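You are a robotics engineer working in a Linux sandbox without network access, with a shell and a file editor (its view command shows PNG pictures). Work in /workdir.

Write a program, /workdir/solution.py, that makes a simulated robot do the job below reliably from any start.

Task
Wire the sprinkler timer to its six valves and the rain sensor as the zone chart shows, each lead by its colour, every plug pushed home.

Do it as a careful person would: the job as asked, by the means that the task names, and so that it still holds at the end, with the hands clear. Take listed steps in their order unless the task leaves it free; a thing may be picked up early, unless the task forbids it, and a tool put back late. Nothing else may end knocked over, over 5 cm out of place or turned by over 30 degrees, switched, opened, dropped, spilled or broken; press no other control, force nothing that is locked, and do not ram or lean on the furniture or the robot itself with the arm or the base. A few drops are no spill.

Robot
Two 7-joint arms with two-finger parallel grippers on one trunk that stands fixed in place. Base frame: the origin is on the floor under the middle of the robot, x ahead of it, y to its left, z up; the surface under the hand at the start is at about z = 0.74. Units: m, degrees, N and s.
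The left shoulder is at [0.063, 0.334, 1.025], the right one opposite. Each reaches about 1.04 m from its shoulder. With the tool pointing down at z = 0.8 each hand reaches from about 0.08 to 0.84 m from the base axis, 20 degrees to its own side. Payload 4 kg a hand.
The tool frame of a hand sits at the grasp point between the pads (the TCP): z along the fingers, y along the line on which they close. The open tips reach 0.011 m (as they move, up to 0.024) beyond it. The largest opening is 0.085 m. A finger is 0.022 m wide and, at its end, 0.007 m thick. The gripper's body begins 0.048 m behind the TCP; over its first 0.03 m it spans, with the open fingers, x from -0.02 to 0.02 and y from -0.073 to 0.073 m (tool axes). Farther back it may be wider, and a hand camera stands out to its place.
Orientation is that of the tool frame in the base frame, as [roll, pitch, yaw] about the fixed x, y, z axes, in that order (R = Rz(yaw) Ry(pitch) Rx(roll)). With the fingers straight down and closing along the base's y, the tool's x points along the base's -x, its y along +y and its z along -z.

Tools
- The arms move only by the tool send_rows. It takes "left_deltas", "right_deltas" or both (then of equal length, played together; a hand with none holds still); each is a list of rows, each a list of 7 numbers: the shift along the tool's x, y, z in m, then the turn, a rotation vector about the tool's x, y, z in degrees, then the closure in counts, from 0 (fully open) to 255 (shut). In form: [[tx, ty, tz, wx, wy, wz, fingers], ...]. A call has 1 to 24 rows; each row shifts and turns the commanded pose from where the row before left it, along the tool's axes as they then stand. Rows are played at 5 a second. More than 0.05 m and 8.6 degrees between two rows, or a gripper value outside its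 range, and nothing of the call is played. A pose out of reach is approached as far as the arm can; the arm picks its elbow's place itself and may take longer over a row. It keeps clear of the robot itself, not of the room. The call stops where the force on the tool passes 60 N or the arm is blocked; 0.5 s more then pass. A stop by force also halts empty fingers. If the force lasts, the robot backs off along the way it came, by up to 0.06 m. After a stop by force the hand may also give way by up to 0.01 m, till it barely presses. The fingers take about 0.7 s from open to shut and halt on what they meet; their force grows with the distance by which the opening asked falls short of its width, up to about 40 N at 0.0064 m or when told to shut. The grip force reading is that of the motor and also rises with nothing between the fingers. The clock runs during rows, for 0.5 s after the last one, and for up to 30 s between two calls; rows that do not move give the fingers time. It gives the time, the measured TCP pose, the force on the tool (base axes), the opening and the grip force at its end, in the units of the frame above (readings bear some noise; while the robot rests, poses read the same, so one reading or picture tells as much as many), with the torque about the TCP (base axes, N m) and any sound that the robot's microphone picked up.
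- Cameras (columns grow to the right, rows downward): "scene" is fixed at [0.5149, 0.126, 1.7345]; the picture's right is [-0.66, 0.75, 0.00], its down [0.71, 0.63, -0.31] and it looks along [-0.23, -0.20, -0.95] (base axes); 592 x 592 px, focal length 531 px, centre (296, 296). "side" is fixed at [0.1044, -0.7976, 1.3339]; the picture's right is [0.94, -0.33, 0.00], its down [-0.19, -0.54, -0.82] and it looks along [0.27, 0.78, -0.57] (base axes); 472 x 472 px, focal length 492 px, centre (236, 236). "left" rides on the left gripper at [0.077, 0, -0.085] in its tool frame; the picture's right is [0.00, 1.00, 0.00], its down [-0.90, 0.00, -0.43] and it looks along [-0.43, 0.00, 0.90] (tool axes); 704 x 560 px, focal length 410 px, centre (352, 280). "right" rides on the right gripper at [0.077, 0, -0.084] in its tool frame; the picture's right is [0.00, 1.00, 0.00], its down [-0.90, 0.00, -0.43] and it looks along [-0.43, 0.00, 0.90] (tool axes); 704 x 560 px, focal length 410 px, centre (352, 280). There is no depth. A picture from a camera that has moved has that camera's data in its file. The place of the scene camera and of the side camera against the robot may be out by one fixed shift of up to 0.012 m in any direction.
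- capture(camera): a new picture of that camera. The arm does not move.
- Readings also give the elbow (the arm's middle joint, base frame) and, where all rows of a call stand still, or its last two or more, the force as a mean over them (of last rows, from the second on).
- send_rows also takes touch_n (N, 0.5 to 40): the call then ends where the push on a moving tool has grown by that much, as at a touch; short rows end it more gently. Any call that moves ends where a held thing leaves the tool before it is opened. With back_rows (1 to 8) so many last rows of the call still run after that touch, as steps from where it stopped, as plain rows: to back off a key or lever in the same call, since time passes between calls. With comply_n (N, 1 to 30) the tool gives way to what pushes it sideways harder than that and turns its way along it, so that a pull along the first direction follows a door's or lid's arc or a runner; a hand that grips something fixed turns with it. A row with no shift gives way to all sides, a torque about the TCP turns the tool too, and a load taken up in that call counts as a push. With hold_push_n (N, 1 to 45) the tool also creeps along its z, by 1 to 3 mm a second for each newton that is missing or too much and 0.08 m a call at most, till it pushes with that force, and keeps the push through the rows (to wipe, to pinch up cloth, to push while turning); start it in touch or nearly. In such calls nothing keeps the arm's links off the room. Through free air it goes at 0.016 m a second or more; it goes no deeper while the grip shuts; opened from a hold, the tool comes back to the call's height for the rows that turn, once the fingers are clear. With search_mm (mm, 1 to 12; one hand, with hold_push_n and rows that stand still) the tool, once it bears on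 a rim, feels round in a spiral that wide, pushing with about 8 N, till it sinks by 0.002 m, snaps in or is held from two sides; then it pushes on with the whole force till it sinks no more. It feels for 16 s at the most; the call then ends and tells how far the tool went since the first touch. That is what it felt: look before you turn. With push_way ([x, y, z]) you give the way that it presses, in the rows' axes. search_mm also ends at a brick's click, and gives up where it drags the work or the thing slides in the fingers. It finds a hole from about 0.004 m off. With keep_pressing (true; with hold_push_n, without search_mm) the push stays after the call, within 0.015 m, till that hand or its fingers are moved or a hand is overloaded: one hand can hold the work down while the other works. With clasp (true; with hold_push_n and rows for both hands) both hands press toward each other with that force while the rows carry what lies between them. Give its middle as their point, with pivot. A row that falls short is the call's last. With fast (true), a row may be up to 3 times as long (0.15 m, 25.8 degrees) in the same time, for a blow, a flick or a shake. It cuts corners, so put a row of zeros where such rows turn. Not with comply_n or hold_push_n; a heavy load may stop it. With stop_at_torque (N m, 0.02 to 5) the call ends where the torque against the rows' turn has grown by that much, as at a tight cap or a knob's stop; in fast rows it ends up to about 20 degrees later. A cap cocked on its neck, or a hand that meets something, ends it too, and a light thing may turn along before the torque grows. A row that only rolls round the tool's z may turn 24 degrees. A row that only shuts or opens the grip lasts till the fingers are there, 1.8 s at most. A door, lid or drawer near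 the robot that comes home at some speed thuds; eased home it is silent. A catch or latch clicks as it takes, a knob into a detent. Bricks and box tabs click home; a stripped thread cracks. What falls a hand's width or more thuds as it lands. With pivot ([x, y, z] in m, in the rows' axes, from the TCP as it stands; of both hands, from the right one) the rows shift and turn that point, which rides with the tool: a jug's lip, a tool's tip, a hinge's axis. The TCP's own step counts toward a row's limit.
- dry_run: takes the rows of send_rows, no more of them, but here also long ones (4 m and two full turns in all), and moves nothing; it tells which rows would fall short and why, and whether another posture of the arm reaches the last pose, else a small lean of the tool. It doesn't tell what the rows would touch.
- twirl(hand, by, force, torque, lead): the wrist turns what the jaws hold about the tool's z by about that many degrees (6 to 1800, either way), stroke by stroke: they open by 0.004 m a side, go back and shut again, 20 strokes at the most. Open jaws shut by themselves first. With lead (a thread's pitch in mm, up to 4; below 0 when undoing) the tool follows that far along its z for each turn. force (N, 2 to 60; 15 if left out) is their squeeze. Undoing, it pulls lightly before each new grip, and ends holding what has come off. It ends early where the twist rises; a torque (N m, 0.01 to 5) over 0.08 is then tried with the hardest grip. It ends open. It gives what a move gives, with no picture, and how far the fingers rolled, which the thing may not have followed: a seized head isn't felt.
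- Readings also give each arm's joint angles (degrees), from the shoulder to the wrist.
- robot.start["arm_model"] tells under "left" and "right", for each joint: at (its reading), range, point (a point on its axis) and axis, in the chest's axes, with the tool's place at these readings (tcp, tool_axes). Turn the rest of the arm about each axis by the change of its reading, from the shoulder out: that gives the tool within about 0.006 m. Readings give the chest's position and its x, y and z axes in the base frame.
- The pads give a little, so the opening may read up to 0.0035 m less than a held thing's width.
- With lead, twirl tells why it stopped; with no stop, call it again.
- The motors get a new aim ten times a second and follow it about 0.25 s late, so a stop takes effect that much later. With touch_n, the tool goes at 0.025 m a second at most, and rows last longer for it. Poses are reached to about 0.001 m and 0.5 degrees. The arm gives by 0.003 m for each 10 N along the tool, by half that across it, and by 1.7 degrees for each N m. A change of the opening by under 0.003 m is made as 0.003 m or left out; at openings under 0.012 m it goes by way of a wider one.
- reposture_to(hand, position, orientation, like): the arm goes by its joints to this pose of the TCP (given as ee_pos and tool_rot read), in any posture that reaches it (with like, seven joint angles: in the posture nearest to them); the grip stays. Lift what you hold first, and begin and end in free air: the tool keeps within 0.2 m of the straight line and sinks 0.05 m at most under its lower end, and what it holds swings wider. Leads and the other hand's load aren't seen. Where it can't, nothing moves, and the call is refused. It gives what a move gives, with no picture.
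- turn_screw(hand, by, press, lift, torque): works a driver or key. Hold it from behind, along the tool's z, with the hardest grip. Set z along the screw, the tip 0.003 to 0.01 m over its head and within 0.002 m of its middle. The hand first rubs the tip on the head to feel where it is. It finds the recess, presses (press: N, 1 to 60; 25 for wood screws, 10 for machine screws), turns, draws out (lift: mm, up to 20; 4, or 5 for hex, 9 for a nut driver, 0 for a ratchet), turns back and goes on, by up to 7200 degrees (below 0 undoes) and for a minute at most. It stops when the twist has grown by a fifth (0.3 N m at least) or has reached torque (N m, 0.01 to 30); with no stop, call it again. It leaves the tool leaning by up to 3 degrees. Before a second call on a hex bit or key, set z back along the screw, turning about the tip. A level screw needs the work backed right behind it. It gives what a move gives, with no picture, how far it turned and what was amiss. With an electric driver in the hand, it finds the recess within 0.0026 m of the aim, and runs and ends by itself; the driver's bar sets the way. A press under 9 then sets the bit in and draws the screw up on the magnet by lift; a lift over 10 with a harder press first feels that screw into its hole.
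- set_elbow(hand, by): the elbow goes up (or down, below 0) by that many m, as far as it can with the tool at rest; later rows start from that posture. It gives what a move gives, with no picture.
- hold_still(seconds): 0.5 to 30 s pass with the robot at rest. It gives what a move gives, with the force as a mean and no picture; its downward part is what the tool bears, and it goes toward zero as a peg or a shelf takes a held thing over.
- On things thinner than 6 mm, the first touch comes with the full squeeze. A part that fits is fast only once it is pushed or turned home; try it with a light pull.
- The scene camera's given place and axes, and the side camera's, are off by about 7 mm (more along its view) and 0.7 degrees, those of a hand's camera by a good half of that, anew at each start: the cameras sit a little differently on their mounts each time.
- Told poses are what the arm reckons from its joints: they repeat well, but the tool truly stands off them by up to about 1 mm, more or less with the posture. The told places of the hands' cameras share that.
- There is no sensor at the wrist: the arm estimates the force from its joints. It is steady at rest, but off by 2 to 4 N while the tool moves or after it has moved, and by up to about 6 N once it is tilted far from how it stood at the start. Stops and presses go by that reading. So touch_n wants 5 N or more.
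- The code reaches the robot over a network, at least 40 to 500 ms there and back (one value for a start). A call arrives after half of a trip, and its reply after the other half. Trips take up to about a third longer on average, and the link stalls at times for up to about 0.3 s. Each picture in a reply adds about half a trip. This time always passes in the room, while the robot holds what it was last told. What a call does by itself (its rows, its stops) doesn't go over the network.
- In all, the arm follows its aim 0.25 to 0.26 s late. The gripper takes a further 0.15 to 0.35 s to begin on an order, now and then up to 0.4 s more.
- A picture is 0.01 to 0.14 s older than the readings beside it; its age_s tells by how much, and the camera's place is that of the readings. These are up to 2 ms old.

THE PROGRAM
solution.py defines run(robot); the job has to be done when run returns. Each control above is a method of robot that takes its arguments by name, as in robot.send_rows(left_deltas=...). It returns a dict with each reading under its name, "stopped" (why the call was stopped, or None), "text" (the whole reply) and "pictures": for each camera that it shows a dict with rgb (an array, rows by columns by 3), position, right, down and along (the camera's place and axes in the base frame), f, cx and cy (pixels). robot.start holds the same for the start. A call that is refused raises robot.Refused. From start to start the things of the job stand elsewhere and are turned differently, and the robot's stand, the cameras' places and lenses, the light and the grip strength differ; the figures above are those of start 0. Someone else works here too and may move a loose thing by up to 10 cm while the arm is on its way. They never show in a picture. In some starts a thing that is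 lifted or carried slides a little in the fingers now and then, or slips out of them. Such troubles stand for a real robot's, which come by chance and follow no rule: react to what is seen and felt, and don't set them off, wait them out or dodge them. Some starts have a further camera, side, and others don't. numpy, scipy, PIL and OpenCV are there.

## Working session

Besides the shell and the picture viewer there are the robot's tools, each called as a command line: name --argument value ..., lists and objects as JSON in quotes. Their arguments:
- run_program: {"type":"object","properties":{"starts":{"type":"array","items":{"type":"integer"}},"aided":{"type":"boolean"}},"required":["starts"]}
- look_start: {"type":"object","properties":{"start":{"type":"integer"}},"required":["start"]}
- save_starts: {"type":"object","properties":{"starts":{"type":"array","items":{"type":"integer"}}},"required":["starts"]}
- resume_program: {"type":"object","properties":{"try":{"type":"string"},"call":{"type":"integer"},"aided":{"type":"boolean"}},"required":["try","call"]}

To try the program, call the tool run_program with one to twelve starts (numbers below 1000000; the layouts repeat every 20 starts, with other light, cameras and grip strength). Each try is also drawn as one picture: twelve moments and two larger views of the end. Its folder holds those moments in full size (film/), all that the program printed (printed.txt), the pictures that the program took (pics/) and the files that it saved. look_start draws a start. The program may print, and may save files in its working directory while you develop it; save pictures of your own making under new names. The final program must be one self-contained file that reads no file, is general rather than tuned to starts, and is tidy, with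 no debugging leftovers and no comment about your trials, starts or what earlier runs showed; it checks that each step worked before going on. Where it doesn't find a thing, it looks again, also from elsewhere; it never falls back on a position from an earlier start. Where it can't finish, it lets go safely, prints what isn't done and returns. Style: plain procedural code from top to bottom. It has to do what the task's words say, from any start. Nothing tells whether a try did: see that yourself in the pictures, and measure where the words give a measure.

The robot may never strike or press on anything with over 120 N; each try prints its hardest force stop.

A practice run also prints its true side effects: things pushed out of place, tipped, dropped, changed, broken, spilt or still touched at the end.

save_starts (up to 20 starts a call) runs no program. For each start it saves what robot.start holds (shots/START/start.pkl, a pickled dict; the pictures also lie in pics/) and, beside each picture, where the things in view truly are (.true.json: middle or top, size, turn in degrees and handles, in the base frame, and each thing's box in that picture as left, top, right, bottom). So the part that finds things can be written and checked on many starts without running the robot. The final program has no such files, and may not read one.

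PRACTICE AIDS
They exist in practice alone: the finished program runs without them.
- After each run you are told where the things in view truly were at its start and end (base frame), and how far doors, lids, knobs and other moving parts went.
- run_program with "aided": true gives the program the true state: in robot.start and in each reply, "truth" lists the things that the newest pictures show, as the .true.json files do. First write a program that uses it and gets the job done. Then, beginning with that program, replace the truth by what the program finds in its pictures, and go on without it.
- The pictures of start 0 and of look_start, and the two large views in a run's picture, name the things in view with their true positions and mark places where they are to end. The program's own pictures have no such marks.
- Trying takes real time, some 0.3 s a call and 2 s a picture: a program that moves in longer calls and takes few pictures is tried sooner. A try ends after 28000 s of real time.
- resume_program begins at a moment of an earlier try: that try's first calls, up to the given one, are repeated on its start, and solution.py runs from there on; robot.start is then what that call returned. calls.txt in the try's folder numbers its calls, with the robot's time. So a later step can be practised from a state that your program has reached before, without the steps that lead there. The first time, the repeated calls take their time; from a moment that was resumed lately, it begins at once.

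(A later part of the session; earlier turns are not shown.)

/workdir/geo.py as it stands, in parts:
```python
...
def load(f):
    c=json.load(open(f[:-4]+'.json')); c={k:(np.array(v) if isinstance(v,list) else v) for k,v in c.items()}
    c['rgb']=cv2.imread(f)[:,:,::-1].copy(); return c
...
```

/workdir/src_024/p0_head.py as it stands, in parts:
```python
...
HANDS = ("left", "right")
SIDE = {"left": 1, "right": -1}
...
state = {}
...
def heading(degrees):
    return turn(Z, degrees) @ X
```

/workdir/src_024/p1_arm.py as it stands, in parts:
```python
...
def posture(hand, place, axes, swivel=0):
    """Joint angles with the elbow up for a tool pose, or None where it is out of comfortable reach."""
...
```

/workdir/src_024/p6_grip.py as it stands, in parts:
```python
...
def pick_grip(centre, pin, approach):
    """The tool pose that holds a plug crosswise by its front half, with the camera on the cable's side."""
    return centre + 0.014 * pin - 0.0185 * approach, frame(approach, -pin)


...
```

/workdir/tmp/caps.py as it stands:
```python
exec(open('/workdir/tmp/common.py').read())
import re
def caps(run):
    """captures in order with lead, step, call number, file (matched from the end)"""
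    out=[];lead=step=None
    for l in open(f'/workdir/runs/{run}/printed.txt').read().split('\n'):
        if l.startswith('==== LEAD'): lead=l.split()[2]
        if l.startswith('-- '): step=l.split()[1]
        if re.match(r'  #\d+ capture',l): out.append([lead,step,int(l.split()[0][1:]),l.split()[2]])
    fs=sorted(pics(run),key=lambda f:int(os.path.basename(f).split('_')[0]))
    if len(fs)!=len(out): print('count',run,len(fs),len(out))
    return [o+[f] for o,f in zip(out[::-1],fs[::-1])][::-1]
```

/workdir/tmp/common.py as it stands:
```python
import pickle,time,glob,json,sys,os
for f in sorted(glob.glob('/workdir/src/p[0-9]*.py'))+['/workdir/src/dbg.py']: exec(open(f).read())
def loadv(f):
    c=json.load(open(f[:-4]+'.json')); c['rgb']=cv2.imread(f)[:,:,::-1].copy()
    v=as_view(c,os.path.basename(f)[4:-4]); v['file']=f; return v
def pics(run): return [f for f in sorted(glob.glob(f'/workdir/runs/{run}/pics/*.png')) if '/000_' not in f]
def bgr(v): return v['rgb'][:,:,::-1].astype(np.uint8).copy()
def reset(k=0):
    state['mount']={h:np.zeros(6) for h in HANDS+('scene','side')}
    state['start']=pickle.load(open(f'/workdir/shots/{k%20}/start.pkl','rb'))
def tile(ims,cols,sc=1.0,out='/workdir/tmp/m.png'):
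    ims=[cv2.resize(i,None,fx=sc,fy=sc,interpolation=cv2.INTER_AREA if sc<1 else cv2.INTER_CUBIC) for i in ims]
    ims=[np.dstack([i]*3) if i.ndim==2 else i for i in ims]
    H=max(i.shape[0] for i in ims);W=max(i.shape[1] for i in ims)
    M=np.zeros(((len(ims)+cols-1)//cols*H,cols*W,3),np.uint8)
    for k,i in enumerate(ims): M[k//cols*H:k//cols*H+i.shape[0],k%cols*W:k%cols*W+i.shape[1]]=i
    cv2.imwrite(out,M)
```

```bash
cd /workdir; cat > tmp/why.py <<'E'
import re,glob,sys
for d in sorted(glob.glob('/workdir/runs/%s_start*'%sys.argv[1])):
    L=open(d+'/printed.txt').read().split('\n')
    lead=None;blk=[];n=0
    print('==',d)
    for l in L:
        if l.startswith('==== LEAD'): lead=l.split()[2:]; n=0
        if l.startswith('-- '): blk=[]; 
        blk.append(l)
        if l.startswith('FAILED pick'):
            n+=1
            if n>2: continue
            pl=[b for b in blk if b.startswith('PLUGS')]
            p=re.sub(r'np.float64|array|\s+','',pl[-1])[5:]
            p=re.sub(r'(\d\.\d\d)\d+',r'\1',p)
            near=[b for b in blk if b.startswith('NEAR')]
            meet=any(b.startswith('MEET') for b in blk)
            after=blk[blk.index(pl[-1])+1:] if pl else []
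            mv=[b for b in after if b.startswith('  #')]
            st=[re.search(r"\['(.*)",b).group(1)[:70] for b in mv if "['" in b]
            print(lead,len(pl),p,'MEET' if meet else '-',len(mv),'NEAR' if near else '-',st[-1:] , mv[-1].split(' w ')[1][:6] if mv and ' w ' in mv[-1] else '')
E
python tmp/why.py 025 | cut -c1-260
```

```text
== /workdir/runs/025_start0
['purple', 'G4'] 1 [((0.83),([0.55,-0.29,0.75]),([0.22,-0.97,0.])),((0.78),([0.57,-0.26,0.75]),([0.93,-0.34,0.]))] MEET 4 - ['right hand out of reach, approached as far as the arm can: row 2 (row '] 0.0269
['purple', 'G4'] 1 [((0.84),([0.55,-0.29,0.75]),([0.22,-0.97,0.])),((0.78),([0.57,-0.26,0.75]),([0.93,-0.34,0.]))] MEET 4 - ['right hand out of reach, approached as far as the arm can: row 2 (row '] 0.0269
['green', 'F2b'] 1 [((0.81),([0.40,-0.32,0.75]),([-0.99,0.12,0.])),((0.68),([0.46,-0.33,0.75]),([0.60,-0.79,0.]))] MEET 10 NEAR [] 0.0269
['green', 'F2b'] 1 [((0.83),([0.40,-0.32,0.75]),([-0.99,0.06,0.])),((0.67),([0.46,-0.33,0.75]),([0.60,-0.79,0.]))] MEET 10 NEAR [] 0.0269
['white', 'F1'] 1 [((0.85),([0.49,0.12,0.75]),([0.86,-0.5,0.])),((0.79),([0.49,0.14,0.75]),([0.95,-0.29,0.]))] MEET 6 NEAR [] 
['white', 'F1'] 1 [((0.82),([0.49,0.12,0.75]),([0.86,-0.5,0.])),((0.79),([0.49,0.14,0.75]),([0.95,-0.29,0.]))] MEET 6 NEAR [] 
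== /workdir/runs/025_start1
['purple', 'F4'] 1 [((0.86),([0.49,-0.48,0.75]),([-0.82,-0.55,0.])),((0.72),([0.42,-0.33,0.75]),([-0.99,-0.10,0.]))] MEET 10 NEAR [] 0.0267
['purple', 'F4'] 1 [((0.87),([0.49,-0.48,0.75]),([-0.79,-0.60,0.])),((0.60),([0.42,-0.35,0.75]),([0.83,-0.54,0.]))] MEET 6 - [] 
['green', 'G4'] 1 [((0.93),([0.43,-0.33,0.75]),([0.34,-0.93,0.])),((0.90),([0.48,-0.32,0.75]),([0.5,-0.86,0.]))] MEET 9 NEAR [] 0.0267
['blue', 'F6'] 2 [((0.72),([0.26,-0.09,0.75]),([0.27,0.96,0.]))] - 3 - ['left hand out of reach, approached as far as the arm can: row 2 (row 2'] 0.0265
['blue', 'F6'] 2 [((0.72),([0.26,-0.09,0.75]),([0.27,0.96,0.]))] - 3 - ['left hand out of reach, approached as far as the arm can: row 2 (row 2'] 0.0265
['white', 'G1'] 1 [((0.70),([0.28,0.03,0.75]),([0.12,0.99,0.]))] MEET 5 - ['left hand out of reach, approached as far as the arm can: row 2 (row 2'] 0.0267
['white', 'G1'] 1 [((0.70),([0.28,0.03,0.75]),([0.10,0.99,0.])),((0.61),([0.28,0.02,0.75]),([0.17,0.98,0.]))] MEET 5 - ['left hand out of reach, approached as far as the arm can: row 2 (row 2'] 0.0267
== /workdir/runs/025_start10
['purple', 'F2'] 1 [((0.76),([0.33,-0.31,0.75]),([-1.,0.,0.])),((0.75),([0.50,-0.32,0.75]),([0.99,-0.12,0.]))] MEET 6 - [] 
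['purple', 'F2'] 1 [((0.77),([0.33,-0.31,0.75]),([-1.,0.,0.])),((0.74),([0.50,-0.32,0.75]),([0.99,-0.12,0.]))] MEET 6 - [] 
['green', 'F4'] 1 [((0.68),([0.42,-0.32,0.75]),([0.12,0.99,0.]))] MEET 11 NEAR [] 
['green', 'F4'] 1 [((0.86),([0.54,-0.31,0.75]),([-0.60,0.79,0.]))] MEET 10 NEAR [] 0.0269
['white', 'F2b'] 1 [((0.77),([0.45,0.09,0.75]),([0.99,0.05,0.])),((0.75),([0.48,0.15,0.75]),([0.79,0.60,0.]))] MEET 10 NEAR [] 0.0269
['white', 'F2b'] 1 [((0.76),([0.44,0.10,0.75]),([0.99,0.10,0.])),((0.69),([0.48,0.15,0.75]),([0.82,0.55,0.]))] MEET 10 NEAR [] 0.0269
== /workdir/runs/025_start11
['purple', 'F2'] 1 [((0.69),([0.51,-0.26,0.75]),([1.,0.,0.])),((0.63),([0.49,-0.26,0.75]),([0.99,0.05,0.]))] MEET 6 - [] 
['purple', 'F2'] 1 [((0.67),([0.50,-0.26,0.75]),([1.,0.,0.])),((0.62),([0.49,-0.26,0.75]),([0.99,0.05,0.]))] MEET 6 - [] 
['green', 'G5'] 6 [((0.90),([0.53,0.21,0.75]),([-0.5,-0.86,0.]))] - 9 NEAR [] 0.0267
['green', 'G5'] 1 [((0.90),([0.52,0.20,0.75]),([-0.45,-0.89,0.]))] - 9 NEAR [] 0.0267
['blue', 'G4'] 1 [((0.89),([0.59,0.20,0.75]),([0.64,0.76,0.])),((0.74),([0.61,0.17,0.75]),([0.82,0.55,0.]))] MEET 4 - ['left hand out of reach, approached as far as the arm can: row 2 (row 2'] 0.0267
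['blue', 'G4'] 1 [((0.88),([0.59,0.20,0.75]),([0.64,0.76,0.])),((0.76),([0.61,0.17,0.75]),([0.82,0.55,0.]))] MEET 4 - ['left hand out of reach, approached as far as the arm can: row 3 (row 3'] 0.0267
['white', 'F2b'] 1 [((0.96),([0.47,0.19,0.75]),([-0.,-1.,0.])),((0.82),([0.50,0.19,0.75]),([-0.05,-0.99,0.]))] MEET 10 NEAR [] 0.0267
['white', 'F2b'] 1 [((0.85),([0.51,0.22,0.75]),([0.45,-0.89,0.])),((0.75),([0.50,0.20,0.75]),([0.99,0.05,0.]))] MEET 10 NEAR [] 0.0267
== /workdir/runs/025_start12
['purple', 'F2b'] 7 [((0.69),([0.43,0.17,0.75]),([0.86,-0.5,0.]))] MEET 6 - [] 
['purple', 'F2b'] 2 [((0.71),([0.44,0.16,0.75]),([0.92,-0.39,0.]))] MEET 6 - [] 
['green', 'G1'] 1 [((0.64),([0.39,-0.16,0.75]),([-0.79,0.60,0.]))] MEET 10 NEAR [] 0.0267
['green', 'G1'] 1 [((0.80),([0.40,-0.16,0.75]),([-0.79,0.60,0.])),((0.65),([0.44,-0.21,0.75]),([0.76,-0.64,0.]))] MEET 10 NEAR [] 0.0267
['blue', 'G5'] 6 [((0.73),([0.44,-0.22,0.75]),([-0.54,0.83,0.]))] - 9 NEAR [] 0.0267
['blue', 'G5'] 1 [((0.76),([0.47,-0.20,0.75]),([-0.5,0.86,0.]))] - 9 NEAR [] 0.0267
== /workdir/runs/025_start14
['purple', 'F1'] 1 [((0.96),([0.55,-0.31,0.75]),([0.99,0.05,0.])),((0.90),([0.55,-0.28,0.75]),([1.,0.,0.]))] MEET 0 - [] 
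['purple', 'F1'] 1 [((0.96),([0.55,-0.31,0.75]),([0.99,0.05,0.])),((0.90),([0.55,-0.28,0.75]),([1.,0.,0.]))] MEET 0 - [] 
['blue', 'G2'] 6 [((0.78),([0.47,-0.27,0.75]),([-0.79,0.60,0.]))] - 9 NEAR [] 0.0266
['blue', 'G2'] 1 [((0.78),([0.47,-0.27,0.75]),([-0.76,0.64,0.]))] - 9 NEAR [] 0.0266
['white', 'F5'] 2 [((0.62),([0.23,0.19,0.75]),([-0.06,-0.99,0.])),((0.61),([0.23,0.18,0.75]),([-0.05,-0.99,0.]))] - 5 - [] 
['white', 'F5'] 2 [((0.63),([0.23,0.19,0.75]),([-0.06,-0.99,0.])),((0.62),([0.23,0.18,0.75]),([-0.05,-0.99,0.]))] - 5 - [] 
== /workdir/runs/025_start16
['green', 'G2'] 1 [((0.90),([0.56,-0.16,0.75]),([1.,0.,0.])),((0.76),([0.53,-0.14,0.75]),([0.17,-0.98,0.]))] MEET 5 - ['right hand out of reach, approached as far as the arm can: row 2 (row '] 0.0265
['green', 'G2'] 1 [((0.94),([0.56,-0.16,0.75]),([0.99,-0.05,0.])),((0.75),([0.53,-0.14,0.75]),([0.17,-0.98,0.]))] MEET 5 - ['right hand out of reach, approached as far as the arm can: row 2 (row '] 0.0265
== /workdir/runs/025_start2
['purple', 'G2'] 1 [((0.76),([0.40,-0.32,0.75]),([0.54,-0.83,0.])),((0.64),([0.40,-0.31,0.75]),([-0.64,-0.76,0.]))] MEET 7 NEAR ['right hand out of reach, approached as far as the arm can: row 2 (row '] 0.0264
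['purple', 'G2'] 1 [((0.80),([0.38,-0.31,0.75]),([0.89,0.45,0.])),((0.76),([0.45,-0.36,0.75]),([0.73,-0.68,0.]))] MEET 10 NEAR [] 0.0267
['green', 'G3'] 6 [((0.71),([0.43,0.06,0.75]),([0.54,-0.83,0.]))] - 5 - [] 
['green', 'G3'] 1 [((0.79),([0.41,0.04,0.75]),([0.5,-0.86,0.])),((0.60),([0.41,0.04,0.75]),([0.48,-0.87,0.]))] - 9 NEAR [] 0.0267
['blue', 'F4'] 1 [((0.76),([0.47,0.06,0.75]),([-0.48,0.87,0.]))] MEET 10 NEAR [] 0.0267
['white', 'G4'] 1 [((0.68),([0.41,0.08,0.75]),([0.97,0.22,0.])),((0.65),([0.40,0.04,0.75]),([0.91,-0.40,0.]))] MEET 10 NEAR [] 0.0267
== /workdir/runs/025_start4
['purple', 'G1'] 1 [((0.85),([0.34,-0.17,0.75]),([0.34,0.93,0.])),((0.75),([0.4,-0.20,0.75]),([-0.99,0.05,0.]))] MEET 10 NEAR [] 0.0264
['white', 'F6'] 2 [((0.67),([0.29,0.15,0.75]),([0.22,0.97,0.]))] - 4 - ['left hand out of reach, approached as far as the arm can: row 5 (row 5'] 0.0264
['white', 'F6'] 2 [((0.67),([0.29,0.15,0.75]),([0.22,0.97,0.]))] - 4 - ['left hand out of reach, approached as far as the arm can: row 5 (row 5'] 0.0264
== /workdir/runs/025_start6
['purple', 'F2b'] 1 [((0.90),([0.46,-0.26,0.75]),([0.95,-0.29,0.])),((0.75),([0.44,-0.21,0.75]),([0.45,-0.89,0.]))] MEET 3 - ['right hand out of reach, approached as far as the arm can: row 7 (row '] 0.0264
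['purple', 'F2b'] 1 [((0.89),([0.45,-0.26,0.75]),([0.95,-0.29,0.])),((0.76),([0.44,-0.21,0.75]),([0.45,-0.89,0.]))] MEET 3 - ['right hand out of reach, approached as far as the arm can: row 7 (row '] 0.0264
['green', 'G1'] 1 [((0.88),([0.44,-0.26,0.75]),([0.22,-0.97,0.])),((0.88),([0.40,-0.23,0.75]),([0.64,-0.76,0.]))] MEET 4 - ['right hand out of reach, approached as far as the arm can: row 4 (row '] 0.0264
['green', 'G1'] 1 [((0.84),([0.44,-0.26,0.75]),([0.22,-0.97,0.])),((0.83),([0.40,-0.23,0.75]),([0.64,-0.76,0.]))] MEET 4 - ['right hand out of reach, approached as far as the arm can: row 4 (row '] 0.0264
['blue', 'F1'] 1 [((0.92),([0.53,0.20,0.75]),([0.92,-0.39,0.])),((0.83),([0.52,0.18,0.75]),([0.93,-0.34,0.]))] MEET 10 NEAR [] 0.0268
['blue', 'F1'] 1 [((0.90),([0.53,0.20,0.75]),([0.89,-0.45,0.])),((0.81),([0.52,0.18,0.75]),([0.92,-0.39,0.]))] MEET 10 NEAR [] 0.0268
== /workdir/runs/025_start7
['green', 'F5'] 2 [((0.68),([0.48,0.18,0.75]),([0.17,-0.98,0.]))] - 9 NEAR [] 0.0268
['green', 'F5'] 2 [((0.68),([0.47,0.18,0.75]),([0.22,-0.97,0.]))] - 5 - [] 
['blue', 'G2'] 1 [((0.97),([0.54,0.19,0.75]),([-0.,-1.,0.])),((0.95),([0.49,0.20,0.75]),([-0.,-1.,0.]))] MEET 10 NEAR [] 0.0268
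['blue', 'G2'] 1 [((0.83),([0.41,0.16,0.75]),([0.95,0.29,0.])),((0.80),([0.47,0.19,0.75]),([-0.05,0.99,0.]))] MEET 10 NEAR [] 0.0271
['white', 'F2'] 1 [((0.77),([0.43,0.19,0.75]),([-0.,-1.,0.])),((0.61),([0.44,0.18,0.75]),([-0.05,-0.99,0.]))] MEET 10 NEAR [] 0.0268
['white', 'F2'] 1 [((0.79),([0.42,0.19,0.75]),([-0.,-1.,0.])),((0.69),([0.44,0.18,0.75]),([-0.05,-0.99,0.]))] MEET 10 NEAR [] 0.0268
== /workdir/runs/025_start8
['green', 'F6'] 1 [((0.67),([0.48,0.21,0.75]),([0.92,-0.39,0.]))] - 9 NEAR ['stopped in row 1 (left hand): the held thing left the tool; the comman'] 0.0268
['blue', 'F2'] 1 [((0.82),([0.48,0.17,0.75]),([0.97,-0.22,0.])),((0.71),([0.50,0.23,0.75]),([0.73,0.68,0.]))] MEET 4 - ['left hand out of reach, approached as far as the arm can: row 3 (row 3'] 0.0271
['blue', 'F2'] 1 [((0.81),([0.48,0.17,0.75]),([0.97,-0.22,0.])),((0.73),([0.50,0.23,0.75]),([0.73,0.68,0.]))] MEET 4 - ['left hand out of reach, approached as far as the arm can: row 4 (row 4'] 0.0271
['white', 'F4'] 1 [((0.84),([0.46,0.24,0.75]),([-0.05,-0.99,0.])),((0.79),([0.43,0.24,0.75]),([-0.05,-0.99,0.]))] MEET 10 NEAR [] 0.0268
['white', 'F4'] 1 [((0.86),([0.46,0.24,0.75]),([-0.10,-0.99,0.])),((0.82),([0.42,0.24,0.75]),([-0.17,-0.98,0.]))] MEET 10 NEAR [] 0.0268
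```

```bash
cd /workdir; cat > tmp/fp.py <<'E'
exec(open('/workdir/tmp/caps.py').read())
import glob
ims=[]
for d in sorted(glob.glob('/workdir/runs/025_start*')):
    run=os.path.basename(d)
    if run in('025_start6','025_start16','025_start12'): continue
    cs={c[2]:c[4] for c in caps(run)}
    L=open(d+'/printed.txt').read().split('\n');blk=[];n=0
    for l in L:
        if l.startswith('==== LEAD'): lead=l.split()[2:]; n=0
        if l.startswith('-- '): blk=[]
        blk.append(l)
        if l.startswith('FAILED pick'):
            n+=1
            if n>1: continue
            c=[int(b.split()[0][1:]) for b in blk if re.match(r'  #\d+ capture',b)]
            if c[-1] not in cs: continue
            im=cv2.imread(cs[c[-1]])
            nr=[b for b in blk if b.startswith('NEAR')]
            t=re.sub(r'np.float64|array|\s+','',nr[0]) if nr else ''
            t=re.sub(r'(\d\.\d\d)\d+',r'\1',t)
            cv2.putText(im,run[9:]+' '+' '.join(lead),(5,30),0,1,(0,0,255),2)
            cv2.putText(im,t[4:11]+t[t.find('STEREO'):],(5,60),0,0.9,(0,0,255),2)
            ims.append(im)
print(len(ims))
tile(ims[:12],4,0.68,'/workdir/tmp/m.png'); tile(ims[12:],4,0.68,'/workdir/tmp/m2.png')
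E
python tmp/fp.py
```

```text
29
```

View /workdir/tmp/m.png

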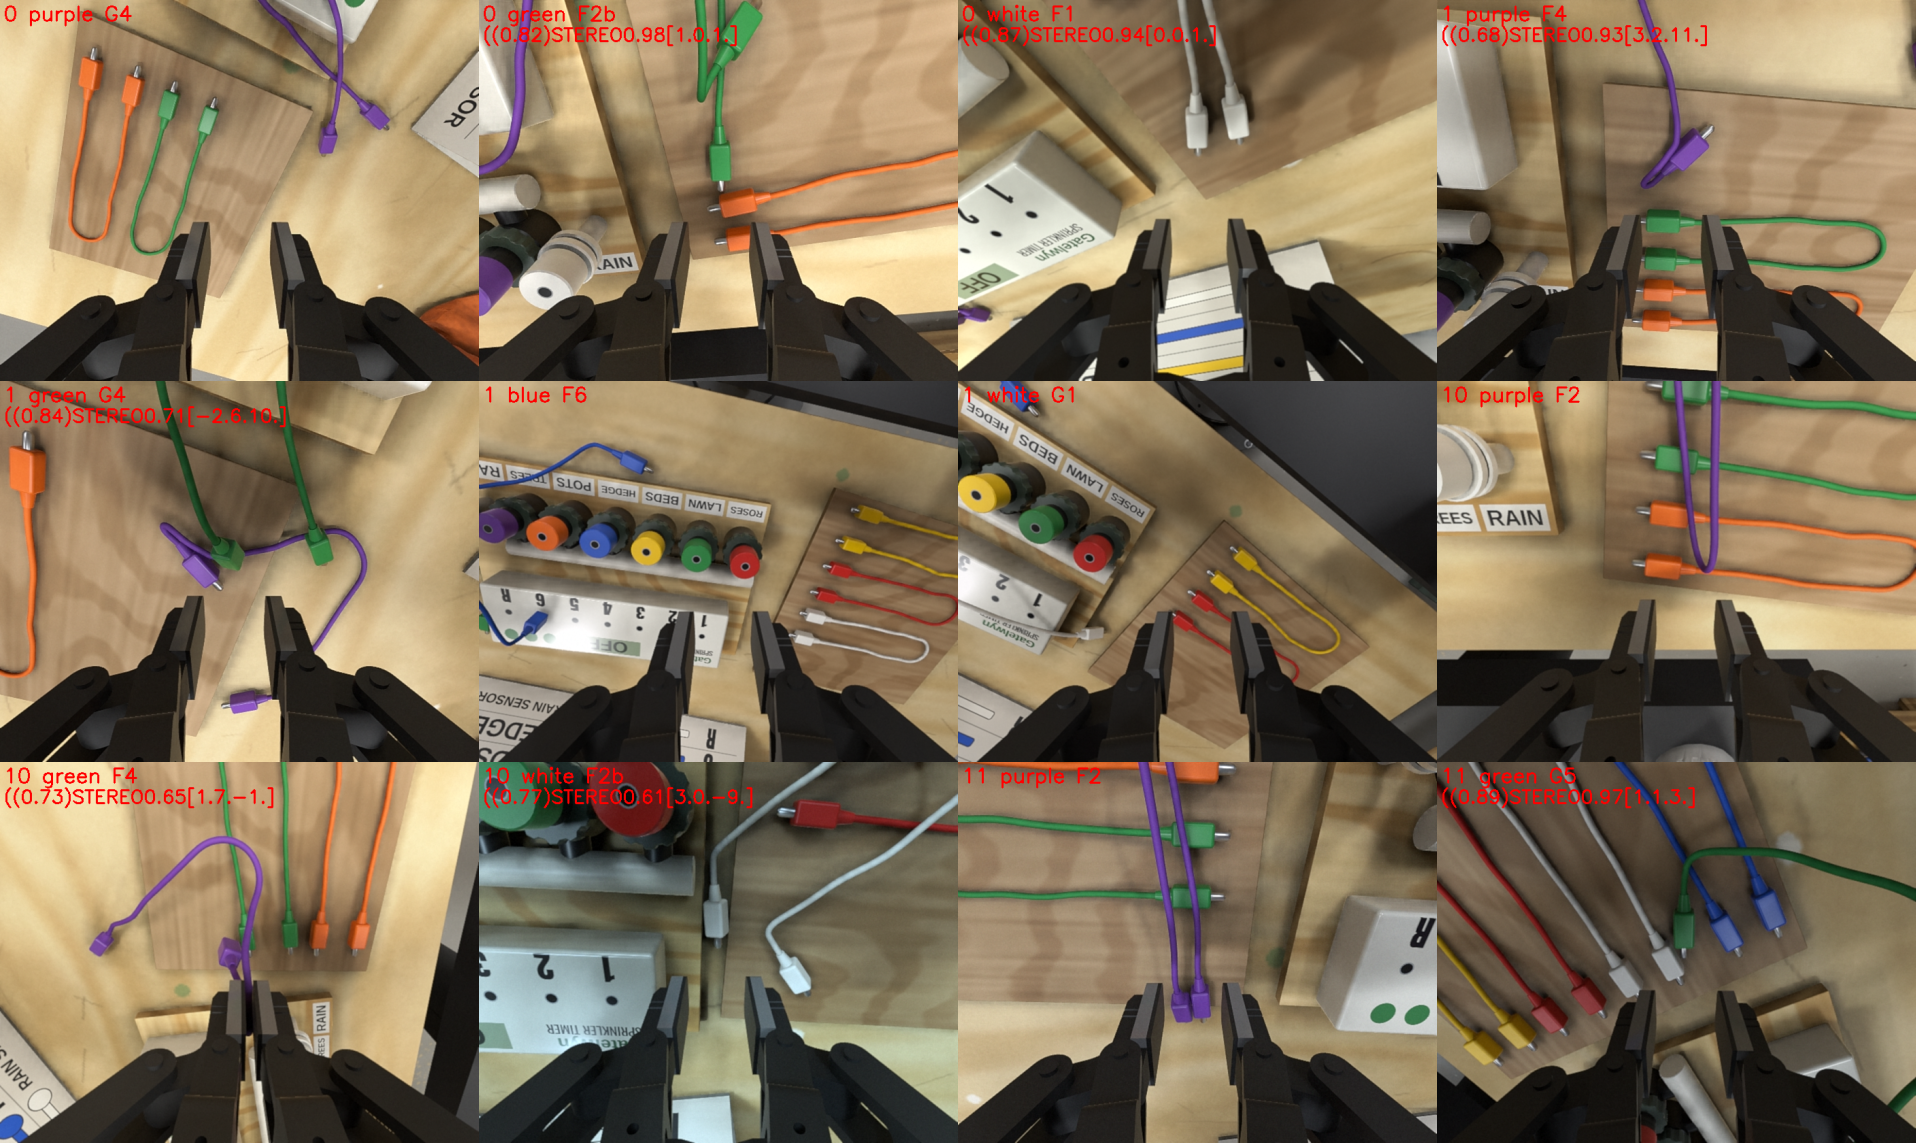

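```bash
cd /workdir; cat > tmp/why2.py <<'E'
import re,glob,sys
for d in sorted(glob.glob('/workdir/runs/%s_start*'%sys.argv[1])):
    L=open(d+'/printed.txt').read().split('\n')
    lead=None;blk=[];n=0
    for l in L:
        if l.startswith('==== LEAD'): lead=l.split()[2:]; n=0
        if l.startswith('-- '): blk=[]; 
        blk.append(l)
        if l.startswith('FAILED pick'):
            n+=1
            if n>2: continue
            near=[i for i,b in enumerate(blk) if b.startswith('NEAR')]
            if not near: continue
            t=re.sub(r'np.float64|array|\s+','',blk[near[0]]);t=re.sub(r'(\d\.\d\d)\d+',r'\1',t)
            mv=[b for b in blk[near[0]:] if b.startswith('  #') and ' w ' in b]
            print(d[-6:],lead,t[4:11],t[t.find('STEREO'):],[ (re.search(r'\[\S+ \S+ (\S+)\]',b).group(1), b.split(' w ')[1].split()[0]) for b in mv], [re.search(r"\['(.*)",b).group(1)[:50] for b in mv if "['" in b])
E
python tmp/why2.py 025 | cut -c1-260; grep -h -A3 '"green plug"' shots/0/pics/000_right.true.json | head -5; python - <<'E'
import json,glob
for f in glob.glob('/workdir/shots/0/pics/*scene*.true.json'):
    for t in json.load(open(f))[:6]: print(t)
E
```

```text
start0 ['green', 'F2b'] ((0.82) STEREO0.98[1.0.1.] [('0.7917', '0.0271'), ('0.7853', '0.0271'), ('0.7857', '0.0'), ('0.7856', '0.0269')] []
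start0 ['green', 'F2b'] ((0.77) STEREO0.98[1.0.2.] [('0.7925', '0.0269'), ('0.7854', '0.0269'), ('0.7856', '0.0'), ('0.7855', '0.0269')] []
start0 ['white', 'F1'] ((0.87) STEREO0.94[0.0.1.] [] []
start0 ['white', 'F1'] ((0.90) STEREO0.94[0.0.1.] [] []
start1 ['purple', 'F4'] ((0.68) STEREO0.93[3.2.11.] [('0.8037', '0.0267'), ('0.7846', '0.0267'), ('0.7857', '0.0'), ('0.7859', '0.0267')] []
start1 ['green', 'G4'] ((0.84) STEREO0.71[-2.6.10.] [('0.8021', '0.0267'), ('0.7838', '0.0267'), ('0.7841', '0.0185'), ('0.7841', '0.0267')] []
tart10 ['green', 'F4'] ((0.73) STEREO0.65[1.7.-1.] [('0.7919', '0.0269'), ('0.7841', '0.0244'), ('0.7836', '0.0129'), ('0.9078', '0.0036')] []
tart10 ['green', 'F4'] ((0.92) STEREO0.95[1.-2.4.] [('0.7916', '0.0269'), ('0.786', '0.0269'), ('0.7864', '0.0'), ('0.7863', '0.0269')] []
tart10 ['white', 'F2b'] ((0.77) STEREO0.61[3.0.-9.] [('0.7917', '0.0263'), ('0.7776', '0.0263'), ('0.7767', '0.0'), ('0.7778', '0.0269')] []
tart10 ['white', 'F2b'] ((0.86) STEREO0.21[8.5.-1.] [('0.7911', '0.0269'), ('0.7777', '0.0272'), ('0.7766', '0.0'), ('0.7774', '0.0269')] []
tart11 ['green', 'G5'] ((0.89) STEREO0.97[1.1.3.] [('0.793', '0.0267'), ('0.7852', '0.0267'), ('0.7855', '0.0'), ('0.7852', '0.0267')] []
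tart11 ['green', 'G5'] ((0.88) STEREO0.98[1.1.1.] [('0.792', '0.0267'), ('0.7852', '0.0267'), ('0.7853', '0.0'), ('0.7854', '0.0267')] []
tart11 ['white', 'F2b'] ((0.97) STEREO0.93[0.1.4.] [('0.7921', '0.0267'), ('0.7842', '0.0267'), ('0.7852', '0.0'), ('0.7851', '0.0267')] []
tart11 ['white', 'F2b'] ((0.95) STEREO0.92[-1.-1.3.] [('0.7913', '0.0272'), ('0.7845', '0.0272'), ('0.7853', '0.0'), ('0.7844', '0.0267')] []
tart12 ['green', 'G1'] ((0.85) STEREO0.96[-2.1.-5.] [('0.7916', '0.0267'), ('0.7773', '0.0273'), ('0.7775', '0.0'), ('0.7775', '0.0267')] []
tart12 ['green', 'G1'] ((0.93) STEREO0.96[-2.1.-6.] [('0.7867', '0.0267'), ('0.7769', '0.0273'), ('0.7777', '0.0'), ('0.7776', '0.0267')] []
tart12 ['blue', 'G5'] ((0.76) STEREO0.99[1.-1.2.] [('0.7922', '0.0267'), ('0.7848', '0.0267'), ('0.7838', '0.0'), ('0.7839', '0.0267')] []
tart12 ['blue', 'G5'] ((0.77) STEREO0.99[1.-1.2.] [('0.7922', '0.0267'), ('0.7843', '0.0267'), ('0.7857', '0.0'), ('0.7856', '0.0267')] []
tart14 ['blue', 'G2'] ((0.80) STEREO0.99[1.-1.1.] [('0.7923', '0.0266'), ('0.7757', '0.0266'), ('0.776', '0.0184'), ('0.7763', '0.0266')] []
tart14 ['blue', 'G2'] ((0.80) STEREO0.99[1.-1.2.] [('0.7912', '0.0266'), ('0.7741', '0.0266'), ('0.7742', '0.0184'), ('0.7741', '0.0266')] []
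start2 ['purple', 'G2'] ((0.68) STEREO0.87[-3.2.10.] [('0.8424', '0.0264')] ['right hand out of reach, approached as far as the ']
start2 ['purple', 'G2'] ((0.89) STEREO0.98[3.2.-10.] [('0.7825', '0.0264'), ('0.7777', '0.0264'), ('0.778', '0.0'), ('0.7779', '0.0267')] []
start2 ['green', 'G3'] ((0.90) STEREO0.98[1.-2.-5.] [('0.7921', '0.0267'), ('0.7773', '0.0271'), ('0.7803', '0.0'), ('0.7808', '0.0267')] []
start2 ['blue', 'F4'] ((0.76) STEREO0.90[1.-1.2.] [('0.7909', '0.0264'), ('0.7852', '0.0264'), ('0.7855', '0.0'), ('0.7853', '0.0267')] []
start2 ['white', 'G4'] ((0.72) STEREO0.73[-3.1.7.] [('0.7987', '0.0267'), ('0.7846', '0.0277'), ('0.7852', '0.0'), ('0.7854', '0.0267')] []
start4 ['purple', 'G1'] ((0.95) STEREO0.97[0.1.-5.] [('0.7918', '0.0267'), ('0.7805', '0.0267'), ('0.7805', '0.0'), ('0.7808', '0.0264')] []
start6 ['blue', 'F1'] ((0.97) STEREO0.97[2.-1.-8.] [('0.7847', '0.0268'), ('0.7777', '0.0268'), ('0.7778', '0.0'), ('0.7771', '0.0268')] []
start6 ['blue', 'F1'] ((0.97) STEREO0.97[1.-1.-8.] [('0.7842', '0.0268'), ('0.7782', '0.0268'), ('0.778', '0.0'), ('0.7785', '0.0268')] []
start7 ['green', 'F5'] ((0.66) STEREO0.86[0.0.2.] [('0.7919', '0.0268'), ('0.7859', '0.0268'), ('0.7861', '0.0'), ('0.786', '0.0268')] []
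start7 ['blue', 'G2'] ((0.96) STEREO0.98[0.0.-1.] [('0.7916', '0.0268'), ('0.7873', '0.0268'), ('0.7868', '0.0'), ('0.7871', '0.0268')] []
start7 ['blue', 'G2'] ((0.96) STEREO0.99[0.0.0.] [('0.7922', '0.0271'), ('0.7857', '0.0271'), ('0.786', '0.0'), ('0.787', '0.0271')] []
start7 ['white', 'F2'] ((0.80) STEREO0.80[0.1.3.] [('0.7919', '0.0268'), ('0.7858', '0.0268'), ('0.7861', '0.0'), ('0.7858', '0.0268')] []
start7 ['white', 'F2'] ((0.81) STEREO0.78[0.1.4.] [('0.791', '0.0268'), ('0.7859', '0.0268'), ('0.786', '0.0'), ('0.7858', '0.0268')] []
start8 ['green', 'F6'] ((0.74) STEREO0.97[-1.0.4.] [('0.7912', '0.0268'), ('0.7857', '0.0268'), ('0.7859', '0.0'), ('0.7858', '0.0268')] ['stopped in row 1 (left hand): the held thing left ']
start8 ['white', 'F4'] ((0.80) STEREO0.63[0.5.0.] [('0.7913', '0.0271'), ('0.7855', '0.0271'), ('0.7863', '0.0029'), ('0.7863', '0.0268')] []
start8 ['white', 'F4'] ((0.87) STEREO0.78[0.1.2.] [('0.7913', '0.0268'), ('0.7858', '0.0268'), ('0.7861', '0.0'), ('0.786', '0.0268')] []
{"time_s": 0.0, "things": [{"name": "orange lead", "centre": [0.365, -0.431, 0.752], "corners": [[0.382, -0.503, 0.751], [0.379, -0.349, 0.755], [0.343, -0.351, 0.755], [0.356, -0.502, 0.751]], "top_z": 0.756, "box": [198, 0, 402, 45]}, {"name": "orange plug", "centre": [0.342, -0.331, 0.755], "size": [0.013, 0.013, 0.044], "yaw": -159.0, "tilt": 90, "foot_top_z": [0.749, 0.762]}, {"name": "orange plug", "centre": [0.378, -0.33, 0.755], "size": [0.013, 0.013, 0.044], "yaw": -51.0, "tilt": 90, "foot_top_z": [0.749, 0.762], "box": [401, 14, 458, 37]}, {"name": "yellow lead", "centre": [0.319, 0.238, 0.752], "corners": [[0.337, 0.158, 0.755], [0.33, 0.303, 0.751], [0.304, 0.305, 0.751], [0.301, 0.158, 0.755]], "top_z": 0.756}, {"name": "yellow plug", "centre": [0.301, 0.138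, 0.755], "size": [0.013, 0.013, 0.044], "yaw": -106.0, "tilt": 90, "foot_top_z": [0.749, 0.762]}, {"name": "yellow plug", "centre": [0.337, 0.138, 0.755], "size": [0.013, 0.013, 0.044], "yaw": -66.0, "tilt": 90, "foot_top_z": [0.749, 0.762]}, {"name": "red lead", "centre": [0.387, 0.239, 0.752], "corners": [[0.405, 0.158, 0.755], [0.403, 0.307, 0.751], [0.371, 0.306, 0.751], [0.369, 0.158, 0.755]], "top_z": 0.756}, {"name": "red plug", "centre": [0.369, 0.138, 0.755], "size": [0.013, 0.013, 0.044], "yaw": -49.0, "tilt": 90, "foot_top_z": [0.749, 0.762]}, {"name": "red plug", "centre": [0.405, 0.138, 0.755], "size": [0.013, 0.013, 0.044], "yaw": -82.0, "tilt": 90, "foot_top_z": [0.749, 0.762]}, {"name": "white lead", "centre": [0.454, 0.239, 0.752], "corners": [[0.473, 0.158, 0.755], [0.467, 0.311, 0.751], [0.442, 0.31, 0.751], [0.437, 0.158, 0.755]], "top_z": 0.756}, {"name": "white plug", "centre": [0.437, 0.138, 0.755], "size": [0.013, 0.013, 0.044], "yaw": -72.0, "tilt": 90, "foot_top_z": [0.749, 0.762]}, {"name": "white plug", "centre": [0.473, 0.139, 0.755], "size": [0.013, 0.013, 0.044], "yaw": -30.0, "tilt": 90, "foot_top_z": [0.749, 0.762]}, {"name": "green lead", "centre": [0.433, -0.427, 0.752], "corners": [[0.451, -0.488, 0.751], [0.447, -0.346, 0.755], [0.411, -0.348, 0.755], [0.423, -0.493, 0.751]], "top_z": 0.756, "box": [221, 70, 402, 135]}, {"name": "green plug", "centre": [0.41, -0.328, 0.755], "size": [0.013, 0.013, 0.044], "yaw": -74.0, "tilt": 90, "foot_top_z": [0.749, 0.762], "box": [401, 62, 456, 82]}, {"name": "green plug", "centre": [0.446, -0.326, 0.755], "size": [0.013, 0.013, 0.044], "yaw": 5.0, "tilt": 90, "foot_top_z": [0.749, 0.762], "box": [401, 110, 453, 129]}, {"name": "blue lead", "centre": [0.523, 0.239, 0.752], "corners": [[0.541, 0.158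, 0.755], [0.538, 0.307, 0.751], [0.513, 0.307, 0.751], [0.505, 0.158, 0.755]], "top_z": 0.756}]}Traceback (most recent call last):
  File "<stdin>", line 3, in <module>
KeyError: slice(None, 6, None)
```

```bash
cd /workdir; python - <<'E'
exec(open('/workdir/tmp/common.py').read())
reset(0)
for h in HANDS:
    m=state['start']['arm_model'][h]
    print(h, np.dot(m['axis'][6], m['tool_axes'][2]))
    for a in range(0,360,30):
        g=pick_grip(np.array([0.45,0.2*SIDE[h]-0.09,0.7555]),heading(a),-Z)
        q=posture(h,*g); print(a, None if q is None else q.round())
E
grep -n -A14 "^-- first_handover" runs/024_start121/printed.txt | cut -c1-170 | sed -n '1,16p;49,64p'
```

```text
left 1.000002
0 [ 28.  41.   0. 103.  -0.  35. 152.]
30 [ 28.  41.   0. 104.  -0.  35. 122.]
60 [ 27.  40.   0. 106.  -0.  34.  93.]
90 [ 28.  40.   0. 107.  -0.  33.  62.]
120 [ 28.  40.   0. 108.  -0.  32.  32.]
150 [ 29.  39.   0. 109.  -0.  32.   1.]
180 [ 30.  40.   0. 108.  -0.  32. -30.]
210 [ 31.  40.   0. 107.   0.  33. -61.]
240 [ 31.  40.   0. 106.   0.  34. -91.]
270 [  31.   41.    0.  104.   -0.   35. -121.]
300 [  30.   41.    0.  103.    0.   35. -150.]
330 None
right -1.00000085
0 None
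30 [   7.   37.    0.  114.    0.   29. -157.]
60 [   7.   37.    0.  115.    0.   28. -127.]
90 [  8.  36.   0. 116.   0.  27. -98.]
120 [  8.  36.   0. 118.   0.  26. -68.]
150 [  7.  36.   0. 119.   0.  26. -37.]
180 [  6.  35.   0. 119.   0.  25.  -6.]
210 [  5.  36.   0. 119.   0.  25.  25.]
240 [  4.  36.   0. 118.   0.  26.  56.]
270 [  4.  36.   0. 117.  -0.  27.  87.]
300 [  4.  37.   0. 116.   0.  28. 116.]
330 [  5.  37.   0. 114.  -0.  28. 146.]
63:-- first_handover
64-  #58 155.2 send r [0.4976, -0.3917, 0.8875] [90, -35, 150] F [1.8, 0.7, 1.7] w 0.0132 q [-47, 66, 4, 105, -72, 96, -133] 
65-  #59 157.8 send l [0.4381, -0.3371, 1.0316] [-180, -55, -30] F [-0.5, 0.6, 1.2] w 0.0272 q [68, 42, -10, 73, 71, 43, -89] 
66-  #60 159.6 send l [0.4397, -0.3371, 0.9412] [-180, -55, -30] F [-1.6, 0.4, 1.5] w 0.0521 q [72, 48, -2, 79, 82, 36, -107] 
67-  #61 161.9 send l [0.4827, -0.3617, 0.9064] [-180, -55, -30] F [-0.8, -0.1, 1.0] w 0.0521 q [69, 55, -3, 70, 80, 34, -102] 
68-  #62 163.7 send l [0.4821, -0.3614, 0.9077] [180, -55, -30] F [-2.3, 2.3, 1.4] w 0.0132 q [69, 55, -3, 70, 80, 34, -102] 
69-  #63 165.1 send r [0.4977, -0.3909, 0.8871] [90, -35, 150] F [4.2, 0.6, 2.7] w 0.0269 q [-47, 66, 4, 105, -72, 96, -133] 
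70-  #64 167.5 send r [0.4428, -0.4866, 0.8873] [90, -35, 150] F [4.2, 1.8, 0.3] w 0.0269 q [-59, 67, 4, 95, -61, 102, -138] 
71-  #65 capture left
72-
73--- catch
74-  #66 172.5 send r [0.3891, -0.4372, 0.9445] [29, 90, 89] F [4.8, 0.7, 0.9] w 0.0851 q [-79, 60, -20, 111, -48, 83, -19] 
75-  #67 178.4 send l [0.4822, -0.3602, 1.0321] [180, -55, -30] F [-1.1, 0.0, 0.3] w 0.0132 q [65, 47, -10, 64, 68, 42, -82] 
76-  #68 capture right
77-  #69 184.4 send l [0.4815, -0.3599, 1.0545] [180, -55, -30] F [-1.7, 0.5, 0.0] w 0.0129 q [65, 46, -12, 62, 66, 44, -78] 
--
479:-- first_handover
480-  #399 794.0 send l [0.5784, 0.1559, 0.8863] [-90, -35, 175] F [-1.3, 0.1, 0.6] w 0.0132 q [-16, 72, -4, 77, -71, 97, -156] 
481-  #400 796.8 send r [0.499, 0.1452, 1.032] [180, -55, -5] F [2.6, -3.2, 0.8] w 0.0272 q [64, 38, -8, 80, 67, 66, -108] 
482-  #401 798.5 send r [0.4993, 0.146, 0.941] [180, -55, -5] F [1.4, -2.5, -0.1] w 0.0524 q [66, 45, -5, 86, 73, 60, -121] 
483-  #402 800.9 send r [0.5483, 0.1416, 0.9072] [180, -55, -5] F [-1.1, -1.7, 1.0] w 0.0524 q [62, 49, -3, 84, 76, 55, -122] 
484-  #403 802.6 send r [0.5479, 0.1395, 0.9071] [-180, -55, -6] F [0.5, -3.2, -0.5] w 0.0129 q [62, 49, -3, 84, 76, 55, -122] 
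485-  #404 804.0 send l [0.5785, 0.1558, 0.8872] [-90, -35, 175] F [-0.8, -1.8, -0.2] w 0.0269 q [-16, 72, -4, 77, -71, 97, -156] 
486-  #405 806.4 send l [0.5883, 0.2655, 0.8861] [-90, -35, 175] F [-1.9, -2.1, 0.7] w 0.0269 q [-24, 76, -2, 65, -66, 107, -161] 
487-  #406 capture right
488-
489--- catch
490-  #407 811.5 send l [0.5147, 0.2564, 0.9446] [47, 90, -48] F [0.2, -1.2, 0.6] w 0.0851 q [-39, 66, -23, 85, -50, 92, -36] 
491-  #408 817.5 send r [0.5481, 0.1402, 1.0322] [-180, -55, -5] F [0.1, -0.6, -1.6] w 0.0129 q [61, 39, -6, 78, 67, 62, -104] 
492-  #409 capture left
493-  #410 823.4 send r [0.547, 0.1403, 1.0542] [-180, -55, -5] F [1.4, -0.6, -3.3] w 0.0129 q [61, 38, -7, 76, 66, 63, -101] 
--
```

```bash
cd /workdir; cat runs/025_start{0,1,2,4,7,8,10,11,14}/printed.txt | grep REFUSED | cut -c1-150 | sed -E 's/[0-9]+\.[0-9]+/N/g' | sort | uniq -c | sort -rn | head; grep -n -B6 -A22 -m1 "REFUSED" runs/025_start4/printed.txt | cut -c1-230
```

```text
     13    REFUSED reposture_to it found no way there; nothing moved {'hand': 'right', 'position': array([ N, -N,  N]), 'like': array([N,  N, 
      8    REFUSED reposture_to it found no way there; nothing moved {'hand': 'right', 'position': array([ N, -N,  N]), 'like': array([-N,  N
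      6    REFUSED reposture_to it found no way there; nothing moved {'hand': 'right', 'position': array([ N, -N,  N]), 'like': array([-N,   N
      5    REFUSED reposture_to it found no way there; nothing moved {'hand': 'right', 'position': array([ N, -N,  N]), 'like': array([-N,  7.  , 
      4    REFUSED reposture_to it found no way there; nothing moved {'hand': 'left', 'position': array([ N, -N,  N]), 'like': array([  N,   N
      3    REFUSED reposture_to it found no way there; nothing moved {'hand': 'right', 'position': array([ N, -N,  N]), 'like': array([N,  N , 
      3    REFUSED reposture_to it found no way there; nothing moved {'hand': 'right', 'position': array([ N, -N,  N]), 'like': array([-N,  N, 
      3    REFUSED reposture_to it found no way there; nothing moved {'hand': 'left', 'position': array([ N, -N ,  N]), 'like': array([  N,   N
      2    REFUSED reposture_to it found no way there; nothing moved {'hand': 'right', 'position': array([ N, -N,  N]), 'like': array([-N,   N 
      1    REFUSED reposture_to it found no way there; nothing moved {'hand': 'left', 'position': array([ N, -N,  N]), 'like': array([ N,  N,
```

```bash
cd /workdir; for d in 0 1 2 7 8 10 11 14; do grep -n -B3 -A8 -m1 "REFUSED" runs/025_start$d/printed.txt | grep -v REFUSED | cut -c1-200; grep -m1 REFUSED runs/025_start$d/printed.txt | cut -c50-200; echo; done | head -70
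```

```text
224-FAILED catch
225--- pick
226-  #173 498.9 send r [0.3728, -0.4252, 1.031] [-177, 90, -117] F [0.4, -1.2, -1.4] w 0.0849 q [-83, 47, -24, 116, -50, 88, -26] 
232-  #174 503.1 send l [0.4687, -0.3219, 1.1874] [162, -36, -30] F [-0.1, -0.3, -0.5] w 0.0131 q [47, 42, -37, 36, 32, 66, -33] 
233-  #175 518.5 send l [0.4671, -0.3227, 0.8297] [162, -36, -30] F [-0.2, 0.2, -0.1] w 0.0129 q [51, 54, -14, 78, 48, 12, -63] 
234-  #176 521.8 send l [0.4672, -0.3232, 0.7855] [162, -37, -29] F [-1.2, -1.0, 1.7] w 0.0129 q [55, 58, -5, 79, 47, 4, -67] ["stopped in row 5 (left hand): the force on the tool changed by as much a
235-  #177 523.3 send l [0.4673, -0.3232, 0.7854] [162, -36, -30] F [-1.3, -0.9, 1.4] w 0.0269 q [54, 58, -7, 78, 47, 6, -66] 
thing moved {'hand': 'right', 'position': array([ 0.42, -0.36,  1.08]), 'like': array([-4.93,  7.03,  0.  , 92.68,  0.  , 80.29,  4.94]), 'orientation'

132-FAILED catch
133--- pick
134-  #107 283.6 send r [0.3883, -0.437, 1.0297] [-159, 90, -99] F [-0.9, -3.1, -0.9] w 0.0853 q [-81, 48, -23, 112, -51, 89, -28] 
140-  #108 286.0 send l [0.426, -0.3353, 1.1873] [160, -36, -30] F [3.0, -1.6, -3.5] w 0.0132 q [49, 41, -37, 41, 32, 64, -38] 
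141-  #109 300.9 send l [0.4251, -0.3368, 0.8314] [160, -36, -30] F [4.2, -2.3, -1.4] w 0.0132 q [56, 53, -10, 81, 44, 9, -64] 
142-  #110 303.8 send l [0.426, -0.3367, 0.7859] [160, -36, -30] F [2.4, 0.0, -1.0] w 0.0132 q [59, 57, -3, 82, 43, 2, -66] ["stopped in row 5 (left hand): the force on the tool changed by as much as 
143-  #111 305.2 send l [0.4261, -0.3367, 0.7858] [160, -36, -30] F [4.3, 0.0, -1.8] w 0.0267 q [59, 57, -3, 82, 43, 2, -66] 
thing moved {'hand': 'right', 'position': array([ 0.42, -0.36,  1.08]), 'like': array([-4.99,  7.  ,  0.  , 92.69, -0.  , 80.32,  4.99]), 'orientation'

112-  #87 216.8 send r [0.4587, -0.3768, 0.8704] [-9, 90, 46] F [1.1, 0.1, -1.2] w 0.0512 q [-73, 73, -25, 114, -60, 67, -8] 
113-  #88 219.1 send r [0.396, -0.468, 0.8704] [-6, 90, 49] F [2.2, 0.2, -1.3] w 0.0512 q [-81, 71, -18, 106, -48, 80, -15] 
114-  #89 221.5 send r [0.3958, -0.4675, 1.029] [-20, 90, 36] F [2.1, 0.3, -2.8] w 0.0512 q [-84, 49, -24, 111, -53, 89, -28] 
120-  #90 223.8 send l [0.4368, -0.3702, 1.1868] [163, -37, -36] F [-0.7, -2.0, 0.2] w 0.0129 q [54, 49, -37, 23, 34, 72, -28] 
121-  #91 238.8 send l [0.4368, -0.3701, 0.8293] [163, -37, -35] F [0.4, -1.4, -0.2] w 0.0129 q [52, 58, -20, 72, 53, 17, -63] 
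122-  #92 241.9 send l [0.4376, -0.3706, 0.7841] [163, -38, -35] F [-1.2, -1.1, 1.4] w 0.0129 q [56, 61, -12, 73, 54, 9, -68] ["stopped in row 5 (left hand): the force on the tool changed by as much a
123-  #93 243.0 send l [0.4376, -0.3701, 0.7841] [163, -37, -35] F [-1.3, -0.9, 0.2] w 0.0267 q [55, 61, -14, 72, 54, 10, -66] 
thing moved {'hand': 'right', 'position': array([ 0.42, -0.36,  1.08]), 'like': array([-4.96,  7.03,  0.  , 92.68,  0.  , 80.3 ,  4.95]), 'orientation'



280-FAILED catch
281--- pick
282-  #216 572.2 send r [0.3584, -0.4066, 1.0304] [84, 90, 144] F [1.2, -1.1, 0.3] w 0.0851 q [-84, 46, -23, 120, -50, 87, -22] 
288-  #217 574.5 send l [0.4891, -0.3028, 1.1886] [164, -37, -30] F [3.2, -1.8, -1.2] w 0.0129 q [43, 42, -42, 38, 37, 67, -33] 
289-  #218 590.2 send l [0.4897, -0.3028, 0.8306] [164, -37, -30] F [3.3, -2.0, -0.6] w 0.0129 q [48, 54, -15, 80, 54, 12, -67] 
290-  #219 593.1 send l [0.4902, -0.3032, 0.7896] [164, -37, -30] F [2.4, -0.8, 1.1] w 0.0129 q [53, 57, -6, 80, 54, 4, -71] ["stopped in row 5 (left hand): the force on the tool changed by as much as
291-  #220 595.0 send l [0.489, -0.3035, 0.7887] [163, -37, -30] F [3.5, -1.6, -0.2] w 0.0269 q [52, 57, -7, 80, 54, 5, -70] 
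thing moved {'hand': 'right', 'position': array([ 0.42, -0.36,  1.08]), 'like': array([-4.96,  7.  ,  0.  , 92.72, -0.  , 80.28,  4.97]), 'orientation'
```

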